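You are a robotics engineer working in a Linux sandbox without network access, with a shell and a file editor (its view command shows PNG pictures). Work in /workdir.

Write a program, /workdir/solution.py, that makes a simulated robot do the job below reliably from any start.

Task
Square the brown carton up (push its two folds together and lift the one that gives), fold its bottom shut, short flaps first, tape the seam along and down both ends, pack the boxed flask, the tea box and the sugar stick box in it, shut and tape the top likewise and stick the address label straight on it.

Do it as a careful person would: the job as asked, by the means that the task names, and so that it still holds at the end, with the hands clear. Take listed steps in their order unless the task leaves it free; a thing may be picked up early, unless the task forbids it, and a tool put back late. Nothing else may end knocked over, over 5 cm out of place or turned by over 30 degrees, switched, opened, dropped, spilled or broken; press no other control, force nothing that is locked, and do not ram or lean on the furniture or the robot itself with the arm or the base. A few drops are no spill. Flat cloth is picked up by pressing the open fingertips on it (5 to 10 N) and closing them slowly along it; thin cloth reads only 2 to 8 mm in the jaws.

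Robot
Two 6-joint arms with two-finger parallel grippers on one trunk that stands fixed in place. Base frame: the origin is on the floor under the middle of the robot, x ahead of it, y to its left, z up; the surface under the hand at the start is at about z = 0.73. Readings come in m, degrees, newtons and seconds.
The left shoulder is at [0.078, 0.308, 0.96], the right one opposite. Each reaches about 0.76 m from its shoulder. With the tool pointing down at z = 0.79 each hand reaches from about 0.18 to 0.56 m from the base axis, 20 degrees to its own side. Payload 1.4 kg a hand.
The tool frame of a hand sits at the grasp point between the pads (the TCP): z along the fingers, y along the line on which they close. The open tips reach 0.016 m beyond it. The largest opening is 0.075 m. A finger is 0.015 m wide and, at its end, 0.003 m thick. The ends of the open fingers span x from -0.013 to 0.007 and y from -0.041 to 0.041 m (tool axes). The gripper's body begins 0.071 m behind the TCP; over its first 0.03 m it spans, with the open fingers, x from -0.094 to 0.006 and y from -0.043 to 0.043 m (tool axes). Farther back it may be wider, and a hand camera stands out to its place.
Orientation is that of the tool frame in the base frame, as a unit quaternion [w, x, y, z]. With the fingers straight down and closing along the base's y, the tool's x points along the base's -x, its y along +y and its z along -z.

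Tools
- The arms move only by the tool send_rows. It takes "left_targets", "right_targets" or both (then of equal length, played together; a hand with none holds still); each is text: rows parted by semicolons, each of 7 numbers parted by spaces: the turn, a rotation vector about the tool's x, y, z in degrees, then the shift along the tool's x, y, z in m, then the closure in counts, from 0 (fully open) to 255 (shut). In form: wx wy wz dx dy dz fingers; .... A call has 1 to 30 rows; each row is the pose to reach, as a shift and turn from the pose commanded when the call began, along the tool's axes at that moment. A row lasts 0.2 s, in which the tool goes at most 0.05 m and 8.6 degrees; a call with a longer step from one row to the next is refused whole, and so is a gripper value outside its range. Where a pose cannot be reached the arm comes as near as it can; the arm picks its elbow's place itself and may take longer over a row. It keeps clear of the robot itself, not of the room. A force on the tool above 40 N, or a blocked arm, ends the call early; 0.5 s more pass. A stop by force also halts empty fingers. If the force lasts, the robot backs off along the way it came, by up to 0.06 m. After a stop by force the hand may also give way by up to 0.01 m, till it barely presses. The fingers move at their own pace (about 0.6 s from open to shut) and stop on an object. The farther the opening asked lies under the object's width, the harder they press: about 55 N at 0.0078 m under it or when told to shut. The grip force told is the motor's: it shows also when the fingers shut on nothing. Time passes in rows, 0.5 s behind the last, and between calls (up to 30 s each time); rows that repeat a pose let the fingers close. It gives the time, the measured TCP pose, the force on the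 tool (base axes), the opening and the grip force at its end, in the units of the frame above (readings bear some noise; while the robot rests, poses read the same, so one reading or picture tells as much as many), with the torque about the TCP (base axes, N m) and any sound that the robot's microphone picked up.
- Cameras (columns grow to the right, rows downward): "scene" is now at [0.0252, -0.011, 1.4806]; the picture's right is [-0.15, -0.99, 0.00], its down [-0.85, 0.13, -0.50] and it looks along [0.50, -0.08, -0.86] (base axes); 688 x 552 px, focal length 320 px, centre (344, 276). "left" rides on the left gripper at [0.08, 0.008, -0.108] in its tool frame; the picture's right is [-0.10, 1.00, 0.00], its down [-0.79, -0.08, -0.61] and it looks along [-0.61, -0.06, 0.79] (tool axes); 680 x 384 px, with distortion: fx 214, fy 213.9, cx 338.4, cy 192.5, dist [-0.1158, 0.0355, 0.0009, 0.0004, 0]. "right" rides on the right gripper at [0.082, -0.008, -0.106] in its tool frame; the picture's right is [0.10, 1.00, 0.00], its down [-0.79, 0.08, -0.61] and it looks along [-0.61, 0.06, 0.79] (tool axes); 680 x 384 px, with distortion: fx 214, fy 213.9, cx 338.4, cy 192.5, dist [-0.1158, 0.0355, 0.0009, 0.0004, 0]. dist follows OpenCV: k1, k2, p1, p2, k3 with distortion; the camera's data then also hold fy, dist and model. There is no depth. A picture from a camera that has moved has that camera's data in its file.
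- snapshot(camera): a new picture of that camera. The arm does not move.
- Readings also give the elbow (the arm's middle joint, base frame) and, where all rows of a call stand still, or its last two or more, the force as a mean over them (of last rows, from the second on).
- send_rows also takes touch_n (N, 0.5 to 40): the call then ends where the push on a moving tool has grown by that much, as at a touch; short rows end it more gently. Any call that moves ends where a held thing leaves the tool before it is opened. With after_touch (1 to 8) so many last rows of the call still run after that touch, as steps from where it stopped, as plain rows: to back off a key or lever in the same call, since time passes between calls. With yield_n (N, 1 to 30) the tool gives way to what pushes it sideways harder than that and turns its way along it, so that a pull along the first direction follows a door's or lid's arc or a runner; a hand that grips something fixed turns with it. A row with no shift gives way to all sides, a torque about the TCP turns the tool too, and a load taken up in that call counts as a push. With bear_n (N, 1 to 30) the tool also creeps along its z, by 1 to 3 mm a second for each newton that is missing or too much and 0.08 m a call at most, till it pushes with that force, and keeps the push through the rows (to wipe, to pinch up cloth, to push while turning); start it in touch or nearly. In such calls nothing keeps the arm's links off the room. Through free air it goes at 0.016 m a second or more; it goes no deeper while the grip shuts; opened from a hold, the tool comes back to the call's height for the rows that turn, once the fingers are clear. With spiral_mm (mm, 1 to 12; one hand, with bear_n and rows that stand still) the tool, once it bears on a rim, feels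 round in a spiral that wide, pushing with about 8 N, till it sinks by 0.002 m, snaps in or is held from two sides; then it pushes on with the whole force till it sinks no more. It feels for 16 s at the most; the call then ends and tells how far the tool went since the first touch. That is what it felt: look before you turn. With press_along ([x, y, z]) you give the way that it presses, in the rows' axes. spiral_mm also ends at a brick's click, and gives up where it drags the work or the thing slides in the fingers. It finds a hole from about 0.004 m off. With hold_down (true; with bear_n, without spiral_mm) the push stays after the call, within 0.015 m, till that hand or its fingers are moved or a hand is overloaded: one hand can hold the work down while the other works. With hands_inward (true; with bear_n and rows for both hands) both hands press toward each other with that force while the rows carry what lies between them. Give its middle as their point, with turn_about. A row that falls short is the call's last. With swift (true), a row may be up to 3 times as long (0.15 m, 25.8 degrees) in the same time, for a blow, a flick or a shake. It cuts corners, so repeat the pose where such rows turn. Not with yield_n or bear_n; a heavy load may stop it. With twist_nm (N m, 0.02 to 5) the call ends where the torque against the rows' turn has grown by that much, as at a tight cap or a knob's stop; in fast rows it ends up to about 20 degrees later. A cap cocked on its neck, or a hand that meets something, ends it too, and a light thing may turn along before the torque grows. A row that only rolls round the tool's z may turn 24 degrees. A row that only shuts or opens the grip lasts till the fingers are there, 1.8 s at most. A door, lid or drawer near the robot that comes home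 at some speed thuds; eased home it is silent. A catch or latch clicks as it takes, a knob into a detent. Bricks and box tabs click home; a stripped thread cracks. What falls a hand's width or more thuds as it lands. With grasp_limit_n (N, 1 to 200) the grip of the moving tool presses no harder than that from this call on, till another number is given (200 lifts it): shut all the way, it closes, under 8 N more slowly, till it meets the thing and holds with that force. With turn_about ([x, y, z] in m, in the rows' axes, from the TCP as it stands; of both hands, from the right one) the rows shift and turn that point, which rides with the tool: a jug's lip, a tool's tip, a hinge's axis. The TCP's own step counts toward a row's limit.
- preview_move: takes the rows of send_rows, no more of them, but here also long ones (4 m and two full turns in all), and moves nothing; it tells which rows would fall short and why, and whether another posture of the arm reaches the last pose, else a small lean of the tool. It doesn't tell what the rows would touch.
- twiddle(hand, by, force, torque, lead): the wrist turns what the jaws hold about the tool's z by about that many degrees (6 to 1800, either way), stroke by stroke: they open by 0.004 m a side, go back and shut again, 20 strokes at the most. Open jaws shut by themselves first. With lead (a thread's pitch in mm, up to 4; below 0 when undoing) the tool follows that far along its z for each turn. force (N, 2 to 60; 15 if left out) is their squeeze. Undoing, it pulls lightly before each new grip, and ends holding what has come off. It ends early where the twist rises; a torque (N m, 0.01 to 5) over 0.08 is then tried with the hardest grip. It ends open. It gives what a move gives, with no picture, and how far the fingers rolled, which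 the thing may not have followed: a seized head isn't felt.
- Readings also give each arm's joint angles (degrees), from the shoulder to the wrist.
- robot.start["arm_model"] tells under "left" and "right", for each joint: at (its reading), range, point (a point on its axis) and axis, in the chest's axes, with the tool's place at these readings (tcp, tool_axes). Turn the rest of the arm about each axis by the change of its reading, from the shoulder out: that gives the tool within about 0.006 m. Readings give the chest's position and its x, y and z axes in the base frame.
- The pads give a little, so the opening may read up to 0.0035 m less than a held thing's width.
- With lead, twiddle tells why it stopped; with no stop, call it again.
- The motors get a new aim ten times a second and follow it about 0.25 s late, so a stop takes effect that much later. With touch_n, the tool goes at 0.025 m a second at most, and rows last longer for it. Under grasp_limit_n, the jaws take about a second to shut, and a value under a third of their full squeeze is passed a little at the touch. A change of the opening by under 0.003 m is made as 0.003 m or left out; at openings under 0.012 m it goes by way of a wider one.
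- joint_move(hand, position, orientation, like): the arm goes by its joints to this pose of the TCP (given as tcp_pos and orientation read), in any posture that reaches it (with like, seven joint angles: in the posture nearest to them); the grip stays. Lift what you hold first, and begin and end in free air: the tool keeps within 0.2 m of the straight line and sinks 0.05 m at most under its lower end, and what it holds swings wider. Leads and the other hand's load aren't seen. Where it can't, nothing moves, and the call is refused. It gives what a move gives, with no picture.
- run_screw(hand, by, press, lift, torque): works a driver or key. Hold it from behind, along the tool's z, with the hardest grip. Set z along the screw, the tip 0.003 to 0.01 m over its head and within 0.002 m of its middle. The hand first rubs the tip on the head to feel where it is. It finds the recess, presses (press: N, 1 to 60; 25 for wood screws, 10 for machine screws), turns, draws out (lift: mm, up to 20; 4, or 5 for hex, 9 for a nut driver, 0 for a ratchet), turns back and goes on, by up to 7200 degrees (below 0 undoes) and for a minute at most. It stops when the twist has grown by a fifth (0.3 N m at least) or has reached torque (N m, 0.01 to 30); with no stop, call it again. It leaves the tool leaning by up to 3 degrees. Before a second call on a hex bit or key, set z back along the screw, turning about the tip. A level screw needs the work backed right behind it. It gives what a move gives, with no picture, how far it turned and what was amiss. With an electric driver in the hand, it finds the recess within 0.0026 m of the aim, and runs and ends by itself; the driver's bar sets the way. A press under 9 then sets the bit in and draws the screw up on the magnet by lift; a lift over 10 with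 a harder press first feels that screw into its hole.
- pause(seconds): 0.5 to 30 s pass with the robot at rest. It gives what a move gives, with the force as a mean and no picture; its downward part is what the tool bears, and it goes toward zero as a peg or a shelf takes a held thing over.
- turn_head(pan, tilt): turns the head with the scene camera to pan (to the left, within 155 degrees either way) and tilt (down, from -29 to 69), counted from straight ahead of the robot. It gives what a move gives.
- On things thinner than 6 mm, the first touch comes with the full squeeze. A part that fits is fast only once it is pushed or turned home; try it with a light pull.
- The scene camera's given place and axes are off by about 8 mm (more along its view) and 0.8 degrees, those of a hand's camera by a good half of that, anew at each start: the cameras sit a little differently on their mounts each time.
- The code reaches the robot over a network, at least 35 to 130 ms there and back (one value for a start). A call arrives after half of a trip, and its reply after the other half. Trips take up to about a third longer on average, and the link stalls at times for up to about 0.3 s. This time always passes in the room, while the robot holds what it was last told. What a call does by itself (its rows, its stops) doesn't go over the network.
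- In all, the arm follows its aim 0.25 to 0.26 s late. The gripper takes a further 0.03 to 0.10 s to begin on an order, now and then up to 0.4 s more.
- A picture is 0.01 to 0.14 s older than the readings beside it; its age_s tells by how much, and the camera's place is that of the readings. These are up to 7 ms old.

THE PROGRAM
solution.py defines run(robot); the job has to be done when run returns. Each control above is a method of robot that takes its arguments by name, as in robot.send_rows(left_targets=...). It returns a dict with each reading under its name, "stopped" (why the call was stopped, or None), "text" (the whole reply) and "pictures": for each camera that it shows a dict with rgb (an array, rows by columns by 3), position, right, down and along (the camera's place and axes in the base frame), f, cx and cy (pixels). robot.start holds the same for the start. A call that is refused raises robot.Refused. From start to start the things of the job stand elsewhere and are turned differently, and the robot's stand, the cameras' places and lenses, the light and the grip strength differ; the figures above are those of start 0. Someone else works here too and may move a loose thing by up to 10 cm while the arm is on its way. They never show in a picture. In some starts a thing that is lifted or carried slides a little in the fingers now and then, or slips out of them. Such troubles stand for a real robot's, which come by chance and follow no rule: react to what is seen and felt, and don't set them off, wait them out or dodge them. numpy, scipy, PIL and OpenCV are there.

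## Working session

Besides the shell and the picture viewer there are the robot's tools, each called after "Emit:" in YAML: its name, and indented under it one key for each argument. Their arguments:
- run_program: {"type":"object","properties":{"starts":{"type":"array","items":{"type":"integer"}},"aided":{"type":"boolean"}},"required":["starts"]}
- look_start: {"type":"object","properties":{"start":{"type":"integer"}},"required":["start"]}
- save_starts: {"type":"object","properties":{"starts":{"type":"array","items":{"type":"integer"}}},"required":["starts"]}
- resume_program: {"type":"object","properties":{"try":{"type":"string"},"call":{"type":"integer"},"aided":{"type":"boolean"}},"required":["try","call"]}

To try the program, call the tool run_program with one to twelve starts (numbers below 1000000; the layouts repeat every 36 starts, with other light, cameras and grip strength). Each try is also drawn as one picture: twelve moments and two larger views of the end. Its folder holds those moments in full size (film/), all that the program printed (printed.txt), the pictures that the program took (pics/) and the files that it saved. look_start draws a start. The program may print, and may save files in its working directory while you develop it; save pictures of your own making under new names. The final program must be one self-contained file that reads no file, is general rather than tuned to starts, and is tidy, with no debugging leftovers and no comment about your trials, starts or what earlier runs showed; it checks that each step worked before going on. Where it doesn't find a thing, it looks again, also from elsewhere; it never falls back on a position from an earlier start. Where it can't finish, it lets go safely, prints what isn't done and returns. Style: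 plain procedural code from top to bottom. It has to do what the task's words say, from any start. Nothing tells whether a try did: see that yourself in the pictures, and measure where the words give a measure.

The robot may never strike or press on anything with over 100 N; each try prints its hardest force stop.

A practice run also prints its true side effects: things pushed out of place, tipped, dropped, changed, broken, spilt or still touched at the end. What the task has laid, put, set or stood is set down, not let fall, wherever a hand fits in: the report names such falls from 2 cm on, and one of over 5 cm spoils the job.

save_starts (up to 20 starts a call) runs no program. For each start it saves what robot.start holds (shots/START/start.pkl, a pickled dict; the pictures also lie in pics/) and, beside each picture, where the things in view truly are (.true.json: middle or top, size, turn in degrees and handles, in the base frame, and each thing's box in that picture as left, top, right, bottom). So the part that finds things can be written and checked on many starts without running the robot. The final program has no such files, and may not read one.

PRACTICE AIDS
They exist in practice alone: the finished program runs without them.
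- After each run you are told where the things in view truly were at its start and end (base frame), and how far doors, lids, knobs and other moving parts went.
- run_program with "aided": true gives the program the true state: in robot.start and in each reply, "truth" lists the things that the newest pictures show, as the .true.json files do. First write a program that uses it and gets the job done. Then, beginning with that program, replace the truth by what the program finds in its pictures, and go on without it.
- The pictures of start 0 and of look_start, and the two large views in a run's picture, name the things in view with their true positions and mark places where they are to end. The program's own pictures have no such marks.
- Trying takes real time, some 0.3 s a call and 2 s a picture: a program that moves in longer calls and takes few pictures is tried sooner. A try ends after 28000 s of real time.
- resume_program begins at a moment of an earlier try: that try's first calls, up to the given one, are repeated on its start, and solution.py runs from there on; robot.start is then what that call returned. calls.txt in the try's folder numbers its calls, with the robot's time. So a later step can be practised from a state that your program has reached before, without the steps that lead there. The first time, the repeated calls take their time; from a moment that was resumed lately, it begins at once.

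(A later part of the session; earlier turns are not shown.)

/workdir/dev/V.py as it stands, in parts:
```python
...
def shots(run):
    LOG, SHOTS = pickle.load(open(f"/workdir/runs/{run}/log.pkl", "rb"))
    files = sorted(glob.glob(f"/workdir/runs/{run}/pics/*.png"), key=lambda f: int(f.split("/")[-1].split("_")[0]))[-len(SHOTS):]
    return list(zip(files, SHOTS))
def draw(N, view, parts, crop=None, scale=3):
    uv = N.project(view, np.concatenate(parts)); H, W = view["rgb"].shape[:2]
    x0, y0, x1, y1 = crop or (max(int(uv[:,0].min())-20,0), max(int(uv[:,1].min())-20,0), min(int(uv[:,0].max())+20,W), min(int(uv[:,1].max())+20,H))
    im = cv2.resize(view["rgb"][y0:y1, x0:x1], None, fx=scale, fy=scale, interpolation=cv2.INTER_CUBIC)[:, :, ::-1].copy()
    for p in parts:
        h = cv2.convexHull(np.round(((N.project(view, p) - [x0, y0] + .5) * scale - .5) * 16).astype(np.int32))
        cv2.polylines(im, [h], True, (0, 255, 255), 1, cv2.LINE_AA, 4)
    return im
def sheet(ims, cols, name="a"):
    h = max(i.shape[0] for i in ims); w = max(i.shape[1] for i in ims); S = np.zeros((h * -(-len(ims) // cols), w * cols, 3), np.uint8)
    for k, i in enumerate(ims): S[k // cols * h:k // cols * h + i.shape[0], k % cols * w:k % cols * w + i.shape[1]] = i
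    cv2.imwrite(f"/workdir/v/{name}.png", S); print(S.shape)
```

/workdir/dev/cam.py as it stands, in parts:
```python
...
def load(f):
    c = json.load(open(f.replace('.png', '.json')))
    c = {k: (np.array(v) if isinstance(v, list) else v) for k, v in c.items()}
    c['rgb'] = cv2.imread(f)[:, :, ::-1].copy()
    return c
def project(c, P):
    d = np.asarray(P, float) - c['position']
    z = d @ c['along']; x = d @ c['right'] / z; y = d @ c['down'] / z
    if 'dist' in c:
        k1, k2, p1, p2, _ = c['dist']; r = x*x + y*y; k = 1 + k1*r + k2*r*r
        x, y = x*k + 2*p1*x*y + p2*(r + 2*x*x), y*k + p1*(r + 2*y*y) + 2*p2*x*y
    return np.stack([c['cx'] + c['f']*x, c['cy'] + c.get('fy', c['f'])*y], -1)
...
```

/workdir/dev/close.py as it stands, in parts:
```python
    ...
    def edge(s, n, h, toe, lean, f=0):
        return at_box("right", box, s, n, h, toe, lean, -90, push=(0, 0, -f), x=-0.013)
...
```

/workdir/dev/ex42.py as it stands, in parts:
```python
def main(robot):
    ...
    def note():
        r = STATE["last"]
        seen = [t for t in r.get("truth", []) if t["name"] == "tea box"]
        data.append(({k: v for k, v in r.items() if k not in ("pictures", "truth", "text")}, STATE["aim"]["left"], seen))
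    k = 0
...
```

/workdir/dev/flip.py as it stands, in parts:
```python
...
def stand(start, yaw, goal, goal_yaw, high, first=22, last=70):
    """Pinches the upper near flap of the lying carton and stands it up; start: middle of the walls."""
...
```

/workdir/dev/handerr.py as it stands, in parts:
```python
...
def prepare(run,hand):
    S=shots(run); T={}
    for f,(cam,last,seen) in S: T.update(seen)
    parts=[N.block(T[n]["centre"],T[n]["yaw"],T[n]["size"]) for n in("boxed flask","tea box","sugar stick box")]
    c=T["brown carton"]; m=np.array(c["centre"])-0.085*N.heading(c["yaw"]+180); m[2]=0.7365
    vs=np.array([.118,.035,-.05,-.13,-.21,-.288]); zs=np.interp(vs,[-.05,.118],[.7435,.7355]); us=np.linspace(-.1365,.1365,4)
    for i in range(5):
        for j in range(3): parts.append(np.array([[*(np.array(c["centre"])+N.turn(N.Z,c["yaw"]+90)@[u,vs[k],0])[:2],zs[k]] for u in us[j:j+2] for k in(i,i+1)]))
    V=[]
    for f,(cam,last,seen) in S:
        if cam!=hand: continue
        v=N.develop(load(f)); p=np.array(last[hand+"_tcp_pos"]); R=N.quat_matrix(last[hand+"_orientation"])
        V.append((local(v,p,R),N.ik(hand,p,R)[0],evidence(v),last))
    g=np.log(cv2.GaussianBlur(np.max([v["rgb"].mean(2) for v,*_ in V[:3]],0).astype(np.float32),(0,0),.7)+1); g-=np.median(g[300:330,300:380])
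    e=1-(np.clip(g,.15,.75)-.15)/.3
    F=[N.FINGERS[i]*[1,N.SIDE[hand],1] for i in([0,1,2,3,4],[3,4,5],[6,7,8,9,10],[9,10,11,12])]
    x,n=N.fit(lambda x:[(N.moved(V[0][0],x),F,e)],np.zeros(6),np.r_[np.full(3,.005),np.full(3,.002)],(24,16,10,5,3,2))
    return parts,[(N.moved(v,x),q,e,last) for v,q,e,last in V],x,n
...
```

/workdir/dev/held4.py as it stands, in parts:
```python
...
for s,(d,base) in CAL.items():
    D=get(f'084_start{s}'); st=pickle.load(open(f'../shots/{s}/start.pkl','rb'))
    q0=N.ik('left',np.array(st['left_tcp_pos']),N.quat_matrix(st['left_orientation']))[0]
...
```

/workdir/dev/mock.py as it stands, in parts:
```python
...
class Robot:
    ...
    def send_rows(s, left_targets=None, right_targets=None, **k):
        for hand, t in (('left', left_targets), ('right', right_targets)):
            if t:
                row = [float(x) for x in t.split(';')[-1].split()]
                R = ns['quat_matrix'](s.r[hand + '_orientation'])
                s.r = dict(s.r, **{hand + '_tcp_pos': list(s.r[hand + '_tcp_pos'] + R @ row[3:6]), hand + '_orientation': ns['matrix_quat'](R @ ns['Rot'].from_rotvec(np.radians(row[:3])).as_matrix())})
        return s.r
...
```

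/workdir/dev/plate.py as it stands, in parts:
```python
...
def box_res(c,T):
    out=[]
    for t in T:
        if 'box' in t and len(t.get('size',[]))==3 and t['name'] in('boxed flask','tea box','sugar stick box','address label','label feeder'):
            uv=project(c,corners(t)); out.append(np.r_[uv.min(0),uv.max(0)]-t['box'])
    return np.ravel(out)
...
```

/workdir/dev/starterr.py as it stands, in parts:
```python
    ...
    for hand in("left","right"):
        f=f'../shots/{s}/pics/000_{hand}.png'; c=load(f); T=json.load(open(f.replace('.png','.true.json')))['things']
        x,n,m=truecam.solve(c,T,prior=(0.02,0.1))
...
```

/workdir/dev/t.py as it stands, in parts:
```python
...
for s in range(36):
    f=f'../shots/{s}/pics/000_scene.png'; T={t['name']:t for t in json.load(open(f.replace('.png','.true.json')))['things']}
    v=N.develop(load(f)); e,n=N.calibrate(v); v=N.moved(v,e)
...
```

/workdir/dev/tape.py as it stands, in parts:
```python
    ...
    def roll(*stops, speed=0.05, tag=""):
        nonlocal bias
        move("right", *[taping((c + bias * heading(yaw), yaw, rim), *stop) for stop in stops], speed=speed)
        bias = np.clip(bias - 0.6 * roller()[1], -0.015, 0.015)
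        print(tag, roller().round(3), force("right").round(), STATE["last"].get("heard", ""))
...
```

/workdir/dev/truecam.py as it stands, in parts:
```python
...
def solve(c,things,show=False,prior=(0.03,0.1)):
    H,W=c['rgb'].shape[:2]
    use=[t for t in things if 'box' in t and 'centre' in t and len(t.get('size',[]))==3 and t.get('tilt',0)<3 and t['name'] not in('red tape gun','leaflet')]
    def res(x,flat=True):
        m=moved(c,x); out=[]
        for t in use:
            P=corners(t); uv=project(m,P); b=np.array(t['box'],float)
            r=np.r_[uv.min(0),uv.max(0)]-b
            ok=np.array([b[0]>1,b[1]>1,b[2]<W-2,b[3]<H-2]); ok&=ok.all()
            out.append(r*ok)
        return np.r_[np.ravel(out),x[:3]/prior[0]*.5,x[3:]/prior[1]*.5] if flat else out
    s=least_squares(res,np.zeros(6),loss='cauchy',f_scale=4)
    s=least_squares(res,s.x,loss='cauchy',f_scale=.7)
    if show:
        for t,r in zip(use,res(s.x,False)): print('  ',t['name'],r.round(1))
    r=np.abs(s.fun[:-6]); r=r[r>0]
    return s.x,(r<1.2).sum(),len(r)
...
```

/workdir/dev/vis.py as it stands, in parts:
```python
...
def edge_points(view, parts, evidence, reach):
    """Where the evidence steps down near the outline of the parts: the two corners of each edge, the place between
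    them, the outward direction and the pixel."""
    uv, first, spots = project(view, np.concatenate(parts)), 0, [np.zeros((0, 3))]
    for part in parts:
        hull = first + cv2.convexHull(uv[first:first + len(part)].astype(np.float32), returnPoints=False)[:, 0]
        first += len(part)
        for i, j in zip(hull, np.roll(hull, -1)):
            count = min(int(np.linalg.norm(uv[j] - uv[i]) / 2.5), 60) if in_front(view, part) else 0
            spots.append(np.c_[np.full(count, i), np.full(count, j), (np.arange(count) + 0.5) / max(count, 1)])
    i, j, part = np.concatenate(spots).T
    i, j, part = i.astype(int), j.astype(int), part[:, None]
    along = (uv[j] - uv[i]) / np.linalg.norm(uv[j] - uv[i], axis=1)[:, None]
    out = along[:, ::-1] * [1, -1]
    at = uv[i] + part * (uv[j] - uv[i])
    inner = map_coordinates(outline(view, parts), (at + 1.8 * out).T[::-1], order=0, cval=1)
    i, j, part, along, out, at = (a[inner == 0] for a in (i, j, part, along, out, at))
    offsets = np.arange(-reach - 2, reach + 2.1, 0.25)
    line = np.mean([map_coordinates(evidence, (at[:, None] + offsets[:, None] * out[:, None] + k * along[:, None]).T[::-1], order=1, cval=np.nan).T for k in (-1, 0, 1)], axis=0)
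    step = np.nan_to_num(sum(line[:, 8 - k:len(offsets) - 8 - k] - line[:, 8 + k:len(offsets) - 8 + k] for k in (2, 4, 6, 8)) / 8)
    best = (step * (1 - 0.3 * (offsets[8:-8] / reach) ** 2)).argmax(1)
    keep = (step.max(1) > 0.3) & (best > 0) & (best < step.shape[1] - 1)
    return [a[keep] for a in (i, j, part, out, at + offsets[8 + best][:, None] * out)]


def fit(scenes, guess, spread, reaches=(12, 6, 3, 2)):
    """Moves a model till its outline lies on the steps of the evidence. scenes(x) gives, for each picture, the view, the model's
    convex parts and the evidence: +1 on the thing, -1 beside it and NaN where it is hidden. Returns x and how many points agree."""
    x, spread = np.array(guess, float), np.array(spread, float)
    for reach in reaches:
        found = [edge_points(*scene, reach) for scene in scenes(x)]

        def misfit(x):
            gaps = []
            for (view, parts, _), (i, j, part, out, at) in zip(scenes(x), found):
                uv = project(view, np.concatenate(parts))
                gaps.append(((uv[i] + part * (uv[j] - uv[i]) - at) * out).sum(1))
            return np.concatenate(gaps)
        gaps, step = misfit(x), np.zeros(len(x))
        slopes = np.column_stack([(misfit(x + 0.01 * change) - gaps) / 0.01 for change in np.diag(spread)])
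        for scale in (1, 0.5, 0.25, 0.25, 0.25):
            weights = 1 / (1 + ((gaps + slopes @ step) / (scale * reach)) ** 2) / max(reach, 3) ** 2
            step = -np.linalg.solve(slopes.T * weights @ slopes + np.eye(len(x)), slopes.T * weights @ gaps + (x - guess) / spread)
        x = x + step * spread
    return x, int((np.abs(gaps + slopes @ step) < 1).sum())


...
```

```bash
mkdir -p /workdir/src; cd /workdir/src; cat > 1_arm.py <<'E'
"""Sets up a flat carton, tapes its bottom, packs three boxes, tapes its top and labels it.

Lengths are in metres, angles in degrees, forces in newtons, all in the robot's base frame unless said otherwise.
"""
import cv2
import numpy as np
from scipy.ndimage import map_coordinates
from scipy.spatial.transform import Rotation

X, Y, Z = np.eye(3)
TABLE = 0.73
HANDS = ("left", "right")
SIDE = {"left": 1.0, "right": -1.0}

STATE = {}   # the robot, its last reply and what has been learnt about the cameras and the table
ARMS = {}    # for each hand: its calibration, the way it was last sent to and what it holds
THINGS = {}  # for each thing on the table: the middle of its footprint, its yaw and its size


class Trouble(Exception):
    """A step did not work."""


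# ---------------------------------------------------------------- geometry

def cos(degrees):
    return np.cos(np.radians(degrees))


def sin(degrees):
    return np.sin(np.radians(degrees))


def heading(degrees):
    return np.array([cos(degrees), sin(degrees), 0.0])


def wrap(degrees, period=360):
    return (degrees + period / 2) % period - period / 2


def turn(axis, degrees):
    x, y, z = axis
    skew = np.array([[0, -z, y], [z, 0, -x], [-y, x, 0]])
    angle = np.radians(degrees)[..., None, None]
    return np.eye(3) + np.sin(angle) * skew + (1 - np.cos(angle)) * (skew @ skew)


def rotvec(axes):
    return Rotation.from_matrix(axes).as_rotvec(degrees=True)


def tool(yaw, pitch, roll=0.0):
    """Axes of a tool that points along `yaw`, `pitch` below the level, with its camera underneath."""
    return turn(Z, yaw) @ turn(Y, pitch - 90) @ np.diag([-1.0, 1, -1]) @ turn(Z, roll)


def on_table(x, y):
    return np.array([x, y, TABLE])


def block(centre, size):
    return np.array([[x, y, z] for x in (-0.5, 0.5) for y in (-0.5, 0.5) for z in (-0.5, 0.5)]) * size + centre


def posed(parts, x, y, yaw):
    axes = turn(Z, yaw)
    return [on_table(x, y) + part @ axes.T for part in parts]


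def gap(one, other):
    """The gap between the footprints of two things; negative where they overlap."""
    sides = [turn(Z, yaw)[:2, :2] for _, yaw, _ in (one, other)]
    normals = np.hstack(sides).T
    extent = sum(np.abs(normals @ axes) @ np.asarray(thing[2][:2]) / 2 for axes, thing in zip(sides, (one, other)))
    return (np.abs(normals @ (one[0] - other[0])[:2]) - extent).max()


# ---------------------------------------------------------------- the arms

LIMITS = np.array([[-148, 173], [-88, 118], [2, 175], [-88, 88], [2, 178], [-118, 118]], float)
STIFFNESS = np.array([80.0, 80, 80, 10, 10, 10])
HAND_BALLS = np.array([[-0.003, 0, 0.006, 0.011], [-0.01, 0, -0.018, 0.02], [-0.02, 0, -0.042, 0.03], [-0.058, 0, -0.052, 0.028],
                       [-0.015, 0.025, -0.08, 0.026], [-0.015, -0.025, -0.08, 0.026], [-0.072, 0.025, -0.08, 0.026],
                       [-0.072, -0.025, -0.08, 0.026], [-0.044, 0, -0.12, 0.038], [-0.044, 0, -0.165, 0.04],
                       [0.08, 0, -0.108, 0.022], [0.035, 0, -0.11, 0.015]])
TRUNK = [(on_table(0.04, 0), 0, (0.24, 0.86, 0.15)), (on_table(0, 0), 0, (0.14, 0.14, 0.8))]


def root(hand):
    return np.array([0.06, 0.3 * SIDE[hand], 0.96]) + ARMS[hand]["shift"]


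def forward(hand, q):
    """Shoulder, elbow, wrist, wrist centre and TCP at these joint angles, and the tool's axes."""
    s, q = -SIDE[hand], np.transpose(q)
    r1 = turn(Z, s * q[0])
    r2 = r1 @ turn(Y, q[1])
    r3 = r2 @ turn(Y, q[2] - 90)
    r4 = r3 @ turn(Y, q[3] - 90)
    r6 = r4 @ turn(X, -s * (q[4] - 90)) @ turn(Z, -s * q[5])
    links = [r1 @ [0.02, 0, 0], r2 @ [0, 0, 0.264], r3 @ [0.245, 0, 0.06], r4 @ [0, 0, -0.074], r6 @ [-0.044, 0, -0.1663]]
    return root(hand) + np.cumsum(links, axis=0), r6 @ np.diag([-1.0, 1, -1])


def inverse(hand, p, R):
    """Joint angles for this pose, and how many degrees (or millimetres of stretch) are left to the arm's limits."""
    s = -SIDE[hand]
    wrist = p - R @ [0.044, 0, 0.1663] - root(hand)
    yaw = np.degrees(np.arctan2(wrist[1], wrist[0]))
    local = turn(Z, -yaw) @ R @ np.diag([-1.0, 1, -1])
    pitch = wrap(np.degrees(np.arctan2(local[2, 2], -local[0, 2])) - 90) + 90
    side = np.degrees(np.arcsin(np.clip(-local[1, 2], -1, 1)))
    a = np.hypot(wrist[0], wrist[1]) - 0.02 - 0.074 * cos(pitch)
    b = wrist[2] + 0.074 * sin(pitch)
    d, upper, lower = np.hypot(a, b), 0.264, np.hypot(0.245, 0.06)
    q2 = 90 - np.degrees(np.arctan2(b, a) + np.arccos(np.clip((upper ** 2 + d ** 2 - lower ** 2) / (2 * upper * d), -1, 1)))
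    q3 = np.degrees(np.arccos(np.clip((d ** 2 - upper ** 2 - lower ** 2) / (2 * upper * lower), -1, 1)) + np.arctan2(0.06, 0.245))
    rest = (turn(Y, pitch - 90) @ turn(X, side)).T @ local
    q = np.array([s * yaw, q2, q3, pitch - q2 - q3 + 90, 90 - s * side, -s * np.degrees(np.arctan2(rest[1, 0], rest[0, 0]))])
    return q, min(spare(hand, q), (upper + lower - d) * 1000)


def spare(hand, q):
    read = q - ARMS[hand]["offset"]
    return min((read - LIMITS[:, 0]).min(), (LIMITS[:, 1] - read).min())


def wind_up(hand, q, wrench):
    """How far the soft joints give while the hand exerts this force and torque."""
    if not wrench.any():
        return np.zeros(6)
    points, R = forward(hand, q)
    s = -SIDE[hand]
    across = turn(Z, s * q[0]) @ Y
    ahead = turn(Z, s * q[0]) @ turn(Y, q[1] + q[2] + q[3] - 180) @ X
    axes = np.array([s * Z, across, across, across, -s * ahead, s * R[:, 2]])
    levers = points[4] - np.vstack([root(hand), points[[0, 1, 2, 3, 3]]])
    return np.degrees((np.cross(axes, levers) @ wrench[:3] + axes @ wrench[3:]) / STIFFNESS)


def way(p, R, width=None, push=(0, 0, 0), at=None, twist=(0, 0, 0)):
    """A true pose of the TCP, the opening, and what the hand exerts there: `push` at the point `at`, and `twist`."""
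    p, push = np.array(p, float), np.array(push, float)
    return p, R, width, np.r_[push, twist + np.cross(np.zeros(3) if at is None else at - p, push)]


def read_pose(hand):
    w, x, y, z = STATE["last"][hand + "_orientation"]
    return np.array(STATE["last"][hand + "_tcp_pos"]), Rotation.from_quat([x, y, z, w]).as_matrix()


def joints(hand):
    p, R = read_pose(hand)
    return inverse(hand, p + ARMS[hand]["shift"], R)[0] + ARMS[hand]["offset"]


def pose(hand):
    points, R = forward(hand, joints(hand))
    return points[4], R


def point_of(hand, spot):
    p, R = pose(hand)
    return p + R @ spot


def opening(hand):
    return STATE["last"][hand + "_opening"]


def command(hand, p, R, wrench):
    """The pose to send so that the soft arm truly stands at (p, R) while it exerts the wrench."""
    q = inverse(hand, p, R)[0]
    points, axes = forward(hand, q - ARMS[hand]["offset"] + ARMS[hand]["trim"] + wind_up(hand, q, wrench))
    return points[4] - ARMS[hand]["shift"], axes


def trim(*hands):
    """From now on, aims further by what the joints lag behind."""
    for hand in hands:
        lag = inverse(hand, *ARMS[hand]["way"][:2])[0] - joints(hand)
        ARMS[hand]["trim"] = np.clip(ARMS[hand]["trim"] + lag, -3, 3)


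def untrim(*hands):
    for hand in hands:
        ARMS[hand]["trim"] = np.zeros(6)


def follow(paths, speed=0.2, spin=40.0, **options):
    """Plays a list of ways for each of the given hands, together."""
    rows = {hand: [] for hand in paths}
    aims = {hand: ARMS[hand]["aim"] for hand in paths}
    ways = {hand: ARMS[hand]["way"] for hand in paths}
    for k in range(max(len(path) for path in paths.values())):
        legs = {}
        for hand, path in paths.items():
            p, R, width, wrench = path[min(k, len(path) - 1)]
            ways[hand] = (p, R, ways[hand][2] if width is None else width, wrench)
            (p0, R0), (p1, R1) = aims[hand], command(hand, p, R, wrench)
            legs[hand], aims[hand] = (p0, R0, p1 - p0, rotvec(R0.T @ R1)), (p1, R1)
        seconds = max(max(np.linalg.norm(shift) / speed, np.linalg.norm(swing) / spin) for _, _, shift, swing in legs.values())
        count = max(1, int(np.ceil(seconds / 0.2 - 1e-6)))
        for hand, (p0, R0, shift, swing) in legs.items():
            closure = round(np.clip(255 * (1 - ways[hand][2] / 0.075), 0, 255))
            for part in np.arange(1, count + 1) / count:
                rows[hand].append((p0 + shift * part, R0 @ Rotation.from_rotvec(swing * part, degrees=True).as_matrix(), closure))
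    for hand in paths:
        ARMS[hand]["way"] = ways[hand]
    total = len(rows[hand])
    for chunk in np.array_split(np.arange(total), np.ceil(total / 30)):
        texts = {}
        for hand in paths:
            p0, R0 = ARMS[hand]["aim"]
            texts[hand + "_targets"] = "; ".join("%.3f %.3f %.3f %.5f %.5f %.5f %d" % (*rotvec(R0.T @ R), *(R0.T @ (p - p0)), closure)
                                                 for p, R, closure in (rows[hand][i] for i in chunk))
            ARMS[hand]["aim"] = rows[hand][chunk[-1]][:2]
        STATE["last"] = STATE["robot"].send_rows(**texts, **options)
        if STATE["last"]["stopped"]:
            resume_after_stop(paths)
            raise Trouble(STATE["last"]["stopped"] or "a move was stopped")


def resume_after_stop(moving):
    """A stop leaves both hands limp where they stand."""
    for hand in HANDS:
        ARMS[hand]["aim"] = read_pose(hand)
        if hand in moving:
            ARMS[hand]["way"] = way(*pose(hand), ARMS[hand]["way"][2])
            untrim(hand)


def move(hand, *path, **options):
    follow({hand: path}, **options)


def both(*makers, **options):
    follow({hand: [make(hand) for make in makers] for hand in HANDS}, **options)


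def set_grip(hand, width, **options):
    p, R, _, wrench = ARMS[hand]["way"]
    move(hand, (p, R, width, wrench), **options)


def body(hand, q, width, held):
    """Middles and radii of balls that cover the forearm, the hand and what it holds."""
    (_, elbow, wrist, centre, tcp), R = forward(hand, q)
    ahead = np.cross(centre - wrist, turn(Z, -SIDE[hand] * np.transpose(q)[0]) @ Y)
    spread = np.array([0, width / 2, 0, 0])
    balls = np.vstack([HAND_BALLS[:3] + spread, HAND_BALLS[:3] - spread, HAND_BALLS[3:], *held])
    arm = [np.linspace(elbow, wrist, 6, axis=-2), np.linspace(centre, centre + 0.6 * ahead, 2, axis=-2)]
    middles = np.concatenate(arm + [tcp[..., None, :] + balls[:, :3] @ np.swapaxes(R, -1, -2)], axis=-2)
    return middles, np.r_[np.full(8, 0.042), balls[:, 3]]


def present_body(hand):
    return body(hand, joints(hand), opening(hand), ARMS[hand]["held"])


def room(middles, radii, things):
    """How far balls keep from the trunk and from the things."""
    gaps = []
    for centre, yaw, size in TRUNK + list(things):
        d = np.abs((middles - centre) @ turn(Z, yaw)) - np.multiply(size, (0.5, 0.5, 1))
        gaps.append(np.linalg.norm(np.maximum(d, 0), axis=-1) + np.minimum(d.max(-1), 0))
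    return (np.min(gaps, axis=0) - radii).min(-1)


def obstacles(*but):
    """The things, with the sloping leaflet as three steps."""
    things = [thing for name, thing in THINGS.items() if name not in but + ("leaflet",)]
    if "leaflet" in THINGS:
        centre, yaw, (depth, width, height) = THINGS["leaflet"]
        things += [(centre, yaw, (depth * (1 - k / 3), width, height * (k + 1) / 3)) for k in range(3)]
    return things


def route(hand, start, end):
    """Joint angles to pass so that the arm keeps clear of the table, the things and the other arm."""
    others, sizes = present_body("left" if hand == "right" else "right")
    things, ends = obstacles(), np.array([start, end])

    def clearance(q):
        middles, radii = body(hand, q, ARMS[hand]["way"][2], ARMS[hand]["held"])
        apart = (np.linalg.norm(middles[..., None, :] - others, axis=-1) - sizes).min(-1) - 0.01
        return np.minimum(room(middles, radii, things), (np.minimum(apart, middles[..., 2] - TABLE) - radii).min(-1))

    tight = clearance(ends)

    def free(a, b):
        q = np.linspace(a, b, int(np.abs(b - a).max() / 2.5) + 2)
        need = np.minimum((tight + 0.001 * np.abs(q[:, None] - ends).max(-1)).min(-1), 0.03) - 0.003
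        return (clearance(q) >= need).all()

    chance = np.random.default_rng(0)
    trees = [[[start]], [[end]]]
    for k in range(2000):
        ours, theirs = trees[k % 2], trees[1 - k % 2]
        target = np.clip(ends[k % 2] + chance.normal(size=6) * chance.uniform(10, 50), LIMITS[:, 0] + [8, 8, 25, 8, 8, 8], LIMITS[:, 1] - 8)
        path = min(ours, key=lambda branch: np.linalg.norm(branch[-1] - target))
        if k > 0:
            step = path[-1] + (target - path[-1]) * min(1, 30 / np.linalg.norm(target - path[-1]))
            if not free(path[-1], step):
                continue
            path = path + [step]
            ours.append(path)
        rest = min(theirs, key=lambda branch: np.linalg.norm(branch[-1] - path[-1]))
        if free(path[-1], rest[-1]):
            path = rest + path[::-1] if k % 2 else path + rest[::-1]
            short = []
            while len(path) > 1:
                path = path[next(i for i in range(len(path) - 1, 0, -1) if i == 1 or free(path[0], path[i])):]
                short.append(path[0])
            return short
    raise Trouble("the %s arm finds no free way" % hand)


def travel(hand, goal):
    """Takes a hand through free air to a way."""
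    p, R, width, wrench = ARMS[hand]["way"]
    if goal[2] is not None:
        width = goal[2]
        ARMS[hand]["way"] = p, R, width, wrench
    q = [inverse(hand, p, R)[0]]
    for via in route(hand, q[0], inverse(hand, *goal[:2])[0]):
        q += list(np.linspace(q[-1], via, int(np.abs(via - q[-1]).max() * 2) + 2)[1:])
    points, axes = forward(hand, np.array(q))
    steps = np.maximum(np.linalg.norm(np.diff(points[4], axis=0), axis=1) / 0.036,
                       np.linalg.norm(rotvec(np.swapaxes(axes[:-1], 1, 2) @ axes[1:]), axis=1) / 7.2)
    rows = np.flatnonzero(np.diff(np.floor(np.cumsum(steps)))) + 1
    untrim(hand)
    move(hand, *[(points[4][i], axes[i], width, wrench) for i in rows], goal, speed=0.23, spin=42)


def rest(*hands):
    """Takes hands aside, out of the scene camera's view of the table."""
    for hand in hands:
        goal = way([0.2, 0.56 * SIDE[hand], 1.02], tool(45 * SIDE[hand], 70), 0.075)
        if np.linalg.norm(pose(hand)[0] - goal[0]) > 0.03:
            travel(hand, goal)


def ease(ways, things, held=()):
    """How well a list of (hand, way) fits the arms' reach and the room between the things: 1 is ample, below 0 it does not fit."""
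    worst = 1.0
    for hand, (p, R, width, wrench) in ways:
        q, margin = inverse(hand, p, R)
        if margin < 0:
            return margin / 10
        worst = min(worst, margin / 10, spare(hand, q + wind_up(hand, q, wrench)) / 10, room(*body(hand, q, width, held), things) / 0.025)
    return worst


E
cat > 2_vision.py <<'E'
# ---------------------------------------------------------------- pictures

# Colours are logarithms of red/green and blue/green, counted from the table's.
NEUTRAL = (0.18, -0.13)
BROWN = (0.38, -0.43)
ORANGE = (0.62, -0.73)
RED = (1.22, -0.14)
PLATE = block((0.039, 0, 0.87), (0.238, 0.856, 0))
FINGERS = [np.array(part) / 1000 for part in (
    [[5.6, -38.3, 16], [4.2, -41.2, 16], [-6.1, -37.5, 13.6], [-39.5, -37.5, -32.6], [7, -43.9, -12.8]],
    [[-39.5, -37.5, -32.6], [7, -43.9, -12.8], [7, -64.1, -61.7]],
    [[5, 37.7, 16], [4.8, 40.1, 16], [-7.4, 37.5, 14.9], [-39.7, 37.5, -36], [7, 43.9, -13.2]],
    [[-39.7, 37.5, -36], [7, 43.9, -13.2], [7, 59.4, -50.5], [7, 59.5, -70]])]


def project(view, points):
    d = (points - view["position"]) @ view["axes"]
    return view["middle"] + view["f"] * d[..., :2] / np.maximum(d[..., 2:], 0.02)


def on_level(view, pixels, z):
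    rays = np.c_[(pixels - view["middle"]) / view["f"], np.ones(len(pixels))] @ view["axes"].T
    return view["position"] + rays * (z - view["position"][2]) / rays[:, 2:]


def corrected(view, error):
    """The view of a camera that is shifted and turned on its mount."""
    return dict(view, position=view["position"] + view["axes"] @ error[:3], axes=view["axes"] @ Rotation.from_rotvec(error[3:]).as_matrix())


def carried(view, old, new):
    """The view of a camera that rides along from one pose of the tool to another."""
    R = new[1] @ old[1].T
    return dict(view, position=new[0] + R @ (view["position"] - old[0]), axes=R @ view["axes"])


def develop(picture, camera):
    """A picture without distortion and its colours, where the robot's readings place it."""
    rgb = np.asarray(picture["rgb"])
    if picture.get("dist") is not None:
        lens = np.array([[picture["f"], 0, picture["cx"]], [0, picture["fy"], picture["cy"]], [0, 0, 1]])
        rgb = cv2.undistort(rgb, lens, np.array(picture["dist"], float))
    light = np.log(cv2.GaussianBlur(rgb.astype(np.float32), (0, 0), 0.7) + 1)
    colour = np.dstack([light[..., 0] - light[..., 1], light[..., 2] - light[..., 1], light[..., 1]])
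    if camera not in STATE["table colour"]:
        bright = colour[colour[..., 2] > np.percentile(colour[..., 2], 30)]
        blueness = bright[:, 1] - bright[:, 0]
        STATE["table colour"][camera] = np.median(bright[blueness > np.percentile(blueness, 95) - 0.08], axis=0)
    return {"rgb": rgb, "colour": colour - STATE["table colour"][camera], "f": picture["f"], "position": np.array(picture["position"]),
            "axes": np.column_stack([picture[k] for k in ("right", "down", "along")]),
            "middle": np.array([picture["cx"], picture["cy"]]) - 0.5}


def look(camera="scene"):
    """A new picture, from where the camera truly is, with the parts marked that the arms hide."""
    STATE["last"] = STATE["robot"].snapshot(camera=camera)
    view = corrected(develop(STATE["last"]["pictures"][camera], camera), STATE["mount"][camera])
    if camera in HANDS:
        view = carried(view, read_pose(camera), pose(camera))
    arms = np.zeros(view["rgb"].shape[:2], np.uint8)
    for hand in HANDS:
        middles, radii = present_body(hand)
        middles, radii = np.vstack([middles, np.linspace(root(hand), middles[0], 6)]), np.r_[radii, np.full(6, 0.06)]
        for pixel, depth, radius in zip(project(view, middles), (middles - view["position"]) @ view["axes"][:, 2], radii):
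            if depth > 0.05:
                cv2.circle(arms, (int(pixel[0]), int(pixel[1])), int(view["f"] * (radius + 0.02) / depth), 1, -1)
    grey = (distance(view, NEUTRAL) < 0.13) | (view["colour"][..., 2] < -1.6)
    solid = cv2.morphologyEx((grey * arms).astype(np.uint8), cv2.MORPH_OPEN, np.ones((4, 4)))
    return dict(view, hidden=cv2.dilate(solid, np.ones((5, 5))) > 0)


def distance(view, colour):
    return np.hypot(view["colour"][..., 0] - colour[0], view["colour"][..., 1] - colour[1])


def tinted(view, colour):
    """Evidence for a colour: +1 on it, -1 on the table and on grey, NaN on other colours and behind the arms."""
    length = np.hypot(*colour)
    along = view["colour"][..., :2] @ colour / length
    aside = view["colour"][..., :2] @ (colour[1], -colour[0]) / length
    other = (np.abs(aside) > 0.16 + 0.1 * length) & (distance(view, NEUTRAL) > 0.13)
    return np.where(other | view["hidden"], np.nan, np.clip(2 * along / length - 1, -1, 1)).astype(np.float32)


def in_front(view, points):
    return ((points - view["position"]) @ view["axes"][:, 2]).min() > 0.03


def outline(view, parts):
    mask = np.zeros(view["rgb"].shape[:2], np.uint8)
    for part in parts:
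        if in_front(view, part):
            cv2.fillConvexPoly(mask, cv2.convexHull(np.round(16 * project(view, part)).astype(np.int32)), 1, shift=4)
    return mask


def edge_points(view, parts, evidence, reach):
    """Where the evidence steps down near the outline of the parts: the two corners of each edge, the place between
    them, the outward direction and the pixel."""
    uv, first, spots = project(view, np.concatenate(parts)), 0, [np.zeros((0, 3))]
    for part in parts:
        hull = first + cv2.convexHull(uv[first:first + len(part)].astype(np.float32), returnPoints=False)[:, 0]
        first += len(part)
        for i, j in zip(hull, np.roll(hull, -1)) if in_front(view, part) else ():
            count = min(int(np.linalg.norm(uv[j] - uv[i]) / 2.5), 60)
            spots.append(np.c_[np.full(count, i), np.full(count, j), (np.arange(count) + 0.5) / max(count, 1)])
    i, j, part = np.concatenate(spots).T
    i, j, part = i.astype(int), j.astype(int), part[:, None]
    along = (uv[j] - uv[i]) / np.linalg.norm(uv[j] - uv[i], axis=1)[:, None]
    out = along[:, ::-1] * [1, -1]
    at = uv[i] + part * (uv[j] - uv[i])
    outer = map_coordinates(outline(view, parts), (at + 1.8 * out).T[::-1], order=0, cval=1) == 0
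    i, j, part, along, out, at = (a[outer] for a in (i, j, part, along, out, at))
    offsets = np.arange(-reach - 2, reach + 2.1, 0.25)
    across = at[:, None] + offsets[:, None] * out[:, None]
    line = np.mean([map_coordinates(evidence, (across + k * along[:, None]).T[::-1], order=1, cval=np.nan).T for k in (-1, 0, 1)], axis=0)
    step = np.nan_to_num(sum(line[:, 8 - k:len(offsets) - 8 - k] - line[:, 8 + k:len(offsets) - 8 + k] for k in (2, 4, 6, 8)) / 8)
    best = (step * (1 - 0.3 * (offsets[8:-8] / reach) ** 2)).argmax(1)
    keep = (step.max(1) > 0.3) & (best > 0) & (best < step.shape[1] - 1)
    return [a[keep] for a in (i, j, part, out, at + offsets[8 + best][:, None] * out)]


def fit(scenes, guess, spread, reaches=(10, 6, 3, 2)):
    """Moves a model till its outline lies on the steps of the evidence. scenes(x) gives, for each picture, the view,
    the model's convex parts and the evidence. Returns x and how many points of the outline agree with it."""
    x, spread = np.array(guess, float), np.array(spread, float)
    for reach in reaches:
        found = [edge_points(*scene, reach) for scene in scenes(x)]

        def misfit(x):
            gaps = []
            for (view, parts, _), (i, j, part, out, at) in zip(scenes(x), found):
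                uv = project(view, np.concatenate(parts))
                gaps.append(((uv[i] + part * (uv[j] - uv[i]) - at) * out).sum(1))
            return np.concatenate(gaps)

        gaps, step = misfit(x), np.zeros(len(x))
        slopes = np.column_stack([(misfit(x + 0.01 * change) - gaps) / 0.01 for change in np.diag(spread)])
        for scale in (1, 0.5, 0.25, 0.25, 0.25):
            weights = 1 / (1 + ((gaps + slopes @ step) / (scale * reach)) ** 2) / max(reach, 3) ** 2
            step = -np.linalg.solve(slopes.T * weights @ slopes + np.eye(len(x)), slopes.T * weights @ gaps + (x - guess) / spread)
        x = x + step * spread
    return x, int((np.abs(gaps + slopes @ step) < 1).sum())


def climb(view, model, evidence, guess, spread):
    """Shifts a model till it covers as much of the evidence as it can. Returns what it covers and its parameters."""
    evidence = np.nan_to_num(evidence)

    def cover(x):
        mask = outline(view, model(x))
        left, top, width, height = cv2.boundingRect(mask)
        window = np.s_[top:top + height, left:left + width]
        return (evidence[window] * mask[window]).sum() - 3 * (((x - guess) / spread) ** 2).sum()

    x = np.array(guess, float)
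    best = cover(x)
    for scale in (1, 0.5, 0.25, 0.12):
        for _ in range(8):
            before = best
            for change in np.vstack([np.diag(spread), -np.diag(spread)]) * scale:
                score = cover(x + change)
                if score > best:
                    best, x = score, x + change
            if best == before:
                break
    return best, x


def locate(view, model, evidence, guesses, spread):
    """The parameters of a model that suit a picture best, and how well they do: 1 for a whole and sharp match."""
    spread = np.array(spread, float)
    x = max((climb(view, model, evidence, np.array(guess, float), spread) for guess in guesses), key=lambda found: found[0])[1]
    x = fit(lambda x: [(view, model(x), evidence)], x, spread)[0]
    mask = outline(view, model(x))
    width = int(np.sqrt(mask.sum()) / 8) * 2 + 5
    inside, around = evidence[mask > 0], evidence[cv2.dilate(mask, np.ones((width, width))) > mask]
    if min(np.isfinite(inside).sum() - 0.3 * len(inside), np.isfinite(around).sum() - 0.3 * len(around)) <= 0:
        return x, 0.0
    return x, (np.nanmean(inside) - np.nanmean(around)) / 2


def blobs(view, evidence, z, count=2):
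    """Where the largest patches of evidence lie over the table, taken to be at the height z."""
    mask = cv2.morphologyEx((np.nan_to_num(evidence) > 0).astype(np.uint8), cv2.MORPH_CLOSE, np.ones((5, 5)))
    _, _, stats, middles = cv2.connectedComponentsWithStats(cv2.morphologyEx(mask, cv2.MORPH_OPEN, np.ones((3, 3))))
    spots = on_level(view, middles[1:], z)[np.argsort(-stats[1:, cv2.CC_STAT_AREA]), :2]
    near, left = STATE["edges"]
    return spots[(spots[:, 0] > near - 0.05) & (spots[:, 0] < 1.05) & (spots[:, 1] < left + 0.05) & (spots[:, 1] > -0.9)][:count]


# ---------------------------------------------------------------- the things

BOXES = {"flask": ((0.17, 0.054, 0.054), (-0.13, 0.07)), "tea": ((0.115, 0.052, 0.042), (-0.27, -0.46)), "sugar": ((0.11, 0.045, 0.035), (0.63, 0.07))}
ROLL = np.array([[0.033 + 0.055 * cos(a), 0.0075 + 0.055 * sin(a), w] for a in range(0, 360, 20) for w in (-0.024, 0.024)])
GUN = [ROLL, block((-0.09, -0.018, 0), (0.126, 0.022, 0.03))]
LABEL = block((-0.026, 0, 0.075), (0.114, 0.076, 0))
LEAFLET = np.array([[-0.0965, -0.21, 0], [-0.0965, 0.21, 0], [0, -0.21, 0.265], [0, 0.21, 0.265]])
FLAT = [np.array([[u + du, v, np.interp(v, (0.035, 0.203), (0.0135, 0.0055))] for du in (0, 0.091) for v in strip])
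        for u in (-0.1365, -0.0455, 0.0455) for strip in ((0.203, 0.12), (0.12, 0.035), (0.035, -0.045), (-0.045, -0.125), (-0.125, -0.203))]


def shape(name, view):
    """A thing's parts in its own frame, the evidence for it in a picture, its size and the yaws at which to look for it."""
    light = np.where(view["hidden"], np.nan, view["colour"][..., 2])
    if name in BOXES:
        size, colour = BOXES[name]
        size = THINGS[name][2] if name in THINGS else size
        return [block((0, 0, size[2] / 2), size)], tinted(view, colour), size, range(0, 180, 45)
    if name == "gun":
        warm = np.maximum(view["colour"][..., :2] @ (1.0, -1.0) - 0.3, 2 * view["colour"][..., 0] - 1.2)
        warm = np.where(np.isnan(light) | (distance(view, BROWN) < 0.12), np.nan, np.clip(3 * warm - 1.5, -1, 1))
        return [part + 0.029 * Z for part in GUN], warm, (0.307, 0.125, 0.058), range(0, 360, 45)
    if name == "feeder":
        dark = np.where(distance(view, NEUTRAL) < 0.12, 1, np.clip(-2.5 * light - 1.2, -1, 1))
        dark = np.where(np.isnan(light) | (distance(view, (0.08, -0.04)) > 0.2) | (view["colour"][..., 0] < -0.06), -1, dark)
        return [block((0, 0, 0.0375), (0.118, 0.12, 0.075)), LABEL], dark, (0.118, 0.12, 0.075), (-20, 20)
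    if name == "leaflet":
        white = np.where(distance(view, NEUTRAL) < 0.1, np.clip(8 * light - 1.5, -1, 1), -1).astype(np.float32)
        return [LEAFLET], cv2.morphologyEx(white, cv2.MORPH_CLOSE, np.ones((9, 9))), (0.193, 0.42, 0.265), (-15, 15)
    return FLAT, tinted(view, BROWN), (0.273, 0.413, 0.014), (-20, 20)


def find(name, view):
    """Looks for a thing near where it was, then anywhere on the table, and notes its place. Tells whether it is seen."""
    parts, evidence, size, yaws = shape(name, view)
    spread = (0.02, 0.02, 12)
    x, match = None, 0
    if name in THINGS:
        centre, yaw, _ = THINGS[name]
        x, match = locate(view, lambda x: posed(parts, *x), evidence, [(*centre[:2], yaw)], spread)
    if match < 0.6:
        guesses = [(*spot, yaw) for spot in blobs(view, evidence, TABLE + size[2] / 2) for yaw in yaws]
        if guesses:
            x, match = max((x, match), locate(view, lambda x: posed(parts, *x), evidence, guesses, spread), key=lambda found: found[1])
    STATE.setdefault("match", {})[name] = match
    if match > 0.5:
        THINGS[name] = (on_table(*x[:2]), wrap(x[2]), size)
    return match > 0.5


def find_edges(view):
    """The x of the table's near edge and the y of its left edge."""
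    blue = ((distance(view, (0, 0)) < 0.07) & (view["colour"][..., 2] > -0.45)).astype(np.uint8)
    _, labels, stats, _ = cv2.connectedComponentsWithStats(cv2.morphologyEx(blue, cv2.MORPH_OPEN, np.ones((3, 3))))
    spots = on_level(view, np.argwhere(labels == 1 + stats[1:, cv2.CC_STAT_AREA].argmax())[:, ::-1], TABLE)
    STATE["edges"] = np.percentile(spots[:, 0], 0.5), np.percentile(spots[:, 1], 99.7)


def survey(*needed):
    """Notes anew where all loose things are. Where a needed one isn't seen, looks again with the hands aside and the head turned."""
    for pan in (None, -10, 15, -35):
        if pan is not None:
            rest(*[hand for hand in HANDS if not ARMS[hand]["held"] and not ARMS[hand]["way"][3].any()])
            STATE["robot"].turn_head(pan=pan, tilt=62)
        view = look()
        seen = [name for name in sorted({*THINGS, *needed} - {"carton"}) if find(name, view)]
        if pan is not None:
            STATE["robot"].turn_head(pan=-10, tilt=62)
        if set(needed) <= set(seen):
            return view
    raise Trouble("can't find the " + " and the ".join(sorted(set(needed) - set(seen))))


# ---------------------------------------------------------------- calibration

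LOOKS = {"left": [((0.30, 0.12, 0.90), (-25, 85, 0)), ((0.42, 0.10, 0.88), (-40, 60, 0)), ((0.40, 0.20, 0.90), (20, 75, 0)),
                  ((0.42, 0.05, 0.90), (-75, 35, 50)), ((0.42, 0.05, 0.90), (-60, 30, -60))],
         "right": [((0.30, -0.30, 0.90), (20, 85, 0)), ((0.42, -0.25, 0.88), (5, 55, 0)), ((0.40, -0.45, 0.90), (30, 70, 0)),
                   ((0.43, -0.28, 0.88), (55, 46, 0)), ((0.42, -0.22, 0.90), (20, 30, -90))]}


def calibrate_scene():
    """Finds how the scene camera sits on its mount from the outline of the robot's own base plate."""
    STATE["robot"].turn_head(pan=-10, tilt=62)
    view = look()
    dark = -2 * np.exp(2 * view["colour"][..., 2])
    error, agree = fit(lambda x: [(corrected(view, x), [PLATE], dark)], np.zeros(6), (0.01, 0.01, 0.02, 0.02, 0.02, 0.02), (14, 7, 4, 2, 2))
    if agree < 60:
        raise Trouble("the base plate isn't seen")
    STATE["mount"]["scene"] = STATE["mount"]["scene"] + error
    find_edges(corrected(view, error))


def take_looks(hand):
    """Pictures of the things from several postures, each with the pose at which it was taken."""
    looks = []
    for p, angles in LOOKS[hand]:
        travel(hand, way(p, tool(*angles), 0.075))
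        looks.append((look(hand), joints(hand), pose(hand)))
    rest(hand)
    return looks


def calibrate_arm(hand, looks, home):
    """Finds the hand camera's place from the fingers in its pictures, then the offsets of the joints from the things in them.
    The readings' position is about true in the posture `home`."""
    view, _, (p, R) = looks[0]
    light = np.log(cv2.GaussianBlur(np.max([v["rgb"].mean(2) for v, _, _ in looks], axis=0), (0, 0), 0.7) + 1)
    dark = 1 - (np.clip(light - np.median(light[300:330, 300:380]), 0.15, 0.75) - 0.15) / 0.3
    fingers = [p + (part * [1, SIDE[hand], 1]) @ R.T for part in FINGERS]
    mount = fit(lambda x: [(corrected(view, np.r_[x, 0, 0, 0]), fingers, dark)], np.zeros(3), np.full(3, 0.005), (24, 16, 10, 5, 3, 2))[0]
    marks = []
    for view, q, at in looks:
        for name in (*BOXES, "flat"):
            parts, evidence = shape(name, view)[:2]
            marks.append((posed(parts, *THINGS[name][0][:2], THINGS[name][1]), evidence))

    def shift(x):
        return forward(hand, home)[0][4] - forward(hand, home + x[:6])[0][4] + x[6:9]

    def scenes(x):
        views = []
        for view, q, at in looks:
            points, axes = forward(hand, q + x[:6])
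            views += [carried(corrected(view, np.r_[mount, x[9:]]), at, (points[4] + shift(x), axes))] * 4
        return [(view, *mark) for view, mark in zip(views, marks)]

    x, agree = fit(scenes, np.zeros(12), (0.7, 0.7, 0.7, 2.5, 2.5, 2.5) + (0.002,) * 3 + (0.005,) * 3, (24, 16, 10, 6, 3, 2))
    if agree < 300:
        raise Trouble("the %s hand's pictures don't match the scene" % hand)
    STATE["mount"][hand] = np.r_[mount, x[9:]]
    STATE.setdefault("match", {})[hand] = agree
    ARMS[hand].update(offset=x[:6], shift=shift(x))
    ARMS[hand]["way"] = way(*pose(hand), 0.075)


def get_bearings():
    rest(*HANDS)
    STATE["table colour"].clear()
    calibrate_scene()
    THINGS.clear()
    names = (*BOXES, "flat", "gun", "feeder", "leaflet")
    survey(*names)
    STATE.setdefault("gun place", THINGS["gun"])
    for hand in HANDS:
        while not ARMS[hand]["offset"].any():
            before, looks = dict(THINGS), take_looks(hand)
            survey(*names)
            if all(np.linalg.norm(before[name][0] - THINGS[name][0]) < 0.01 for name in (*BOXES, "flat")):
                calibrate_arm(hand, looks, ARMS[hand]["home"])


E
cat > 9_run.py <<'E'
# ---------------------------------------------------------------- the job

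def begin(robot):
    STATE.update({"robot": robot, "last": robot.start, "table colour": {}, "mount": {camera: np.zeros(6) for camera in ("scene", *HANDS)}})
    THINGS.clear()
    THINGS.update(unseen=(on_table(0.6, -0.2), 0, (0.8, 1.4, 0.08)), leaflet=(on_table(0.7, -0.2), 0, (0.2, 0.8, 0.27)))
    for hand in HANDS:
        ARMS[hand] = {"offset": np.zeros(6), "shift": np.zeros(3), "trim": np.zeros(6), "held": [], "aim": read_pose(hand)}
        ARMS[hand].update(way=way(*read_pose(hand), 0.075), home=joints(hand))
E
cd ../dev; cat > S.py <<'E'
"""offline access to the source"""
import types, glob, pickle, json, cv2, numpy as np
from cam import load
from V import sheet, draw
def source(): return "".join(open(f).read() for f in sorted(glob.glob("/workdir/src/[0-9]_*.py")))
def mod():
    N = types.ModuleType("N"); exec(compile(source(), "src", "exec"), N.__dict__); return N
class Still:
    """a robot that shows given pictures"""
    def __init__(s, last, files): s.start = last; s.files = files
    def snapshot(s, camera): return dict(s.start, pictures={camera: load(s.files[camera])})
    def turn_head(s, **k): pass
E
cat > t1.py <<'E'
from S import *
from V import shots
import sys,time
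N=mod(); ims=[]
TR={"flask":"boxed flask","tea":"tea box","sugar":"sugar stick box","gun":"red tape gun","feeder":"label feeder","leaflet":"leaflet"}
def one(tag,last,f,T):
    N.begin(Still(last,{"scene":f})); t=time.time()
    try: N.calibrate_scene()
    except N.Trouble as e: print(tag,e); return
    N.THINGS.clear(); v=N.look(); s=""; parts=[]
    for n in(*N.BOXES,"flat","gun","feeder","leaflet"):
        ok=N.find(n,v); s+=" %s %.2f"%(n[:4],N.STATE["match"][n])
        if ok:
            c,yaw,size=N.THINGS[n]; parts+=N.posed(N.shape(n,v)[0],*c[:2],yaw)[::1 if n!="flat" else 2]
            if n=="flat" and "brown carton" in T:
                t_=T["brown carton"]; tc=np.array(t_["centre"])-0.085*N.heading(t_["yaw"]+180); s+=" (%d,%d,%d)"%(*((c-tc)[:2]*1000).round(),round(N.wrap(yaw-t_["yaw"]-90,180)))
            elif TR.get(n) in T:
                t_=T[TR[n]]; s+=" (%d,%d,%d)"%(*((c-t_["centre"])[:2]*1000).round(),round(N.wrap(yaw-t_["yaw"]-90*(n in("feeder","leaflet")),180)))
    print(tag,np.round(N.STATE["edges"],3),s,"%.1fs"%(time.time()-t))
    w=dict(v,rgb=np.where(v["hidden"][...,None],v["rgb"]//2+np.uint8([100,0,0]),v["rgb"])); ims.append(draw(N,w,parts,(100,40,660,420),.9))
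if sys.argv[1]=="runs":
  for run in('083_start0','083_start3','083_start9','083_start19','083_start27','084_start22'):
    S=shots(run); T={}
    for f,(cam,last,seen) in S[::-1]: T.update(seen)
    one(run,S[1][1][1],S[1][0],T)
else:
  for s in map(int,sys.argv[1:]):
    f=f'../shots/{s}/pics/000_scene.png'; one(s,pickle.load(open(f'../shots/{s}/start.pkl','rb')),f,{t['name']:t for t in json.load(open(f.replace('.png','.true.json')))['things']})
sheet(ims[:9],3)
E
python t1.py runs
```

```text
083_start0 [0.253 0.351]  flas 0.57 (0,0,0) tea 0.75 (2,3,1) suga 0.80 (3,0,0) flat 0.94 (0,-2,1) gun 0.84 (3,0,2) feed 0.80 (11,1,0) leaf 0.44 0.9s
083_start3 [0.25  0.397]  flas 0.63 (-3,0,0) tea 0.75 (-2,0,0) suga 0.82 (-1,0,0) flat 0.90 (-6,1,0) gun 0.84 (1,4,0) feed 0.78 (-5,-1,2) leaf 0.48 0.9s
083_start9 [0.301 0.501]  flas 0.55 (1,3,0) tea 0.72 (2,4,1) suga 0.79 (5,3,-1) flat 0.93 (0,0,0) gun 0.83 (6,-1,0) feed 0.81 (7,1,2) leaf 0.43 0.7s
083_start19 [0.252 0.3  ]  flas 0.60 (-1,0,0) tea 0.74 (0,1,0) suga 0.83 (1,-2,0) flat 0.94 (-2,-1,0) gun 0.84 (3,1,0) feed 0.82 (6,3,-1) leaf 0.47 0.8s
083_start27 [0.297 0.448]  flas 0.62 (-2,3,0) tea 0.74 (-2,2,1) suga 0.83 (1,1,0) flat 0.89 (-3,0,0) gun 0.84 (1,3,1) feed 0.81 (-5,0,2) leaf 0.47 0.8s
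084_start22 [0.297 0.449]  flas 0.60 (-3,1,0) tea 0.74 (-2,1,-1) suga 0.82 (-1,0,0) flat 0.88 (-5,0,0) gun 0.84 (-1,6,0) feed 0.79 (-6,0,1) leaf 0.47 0.9s
(684, 1512, 3)
```

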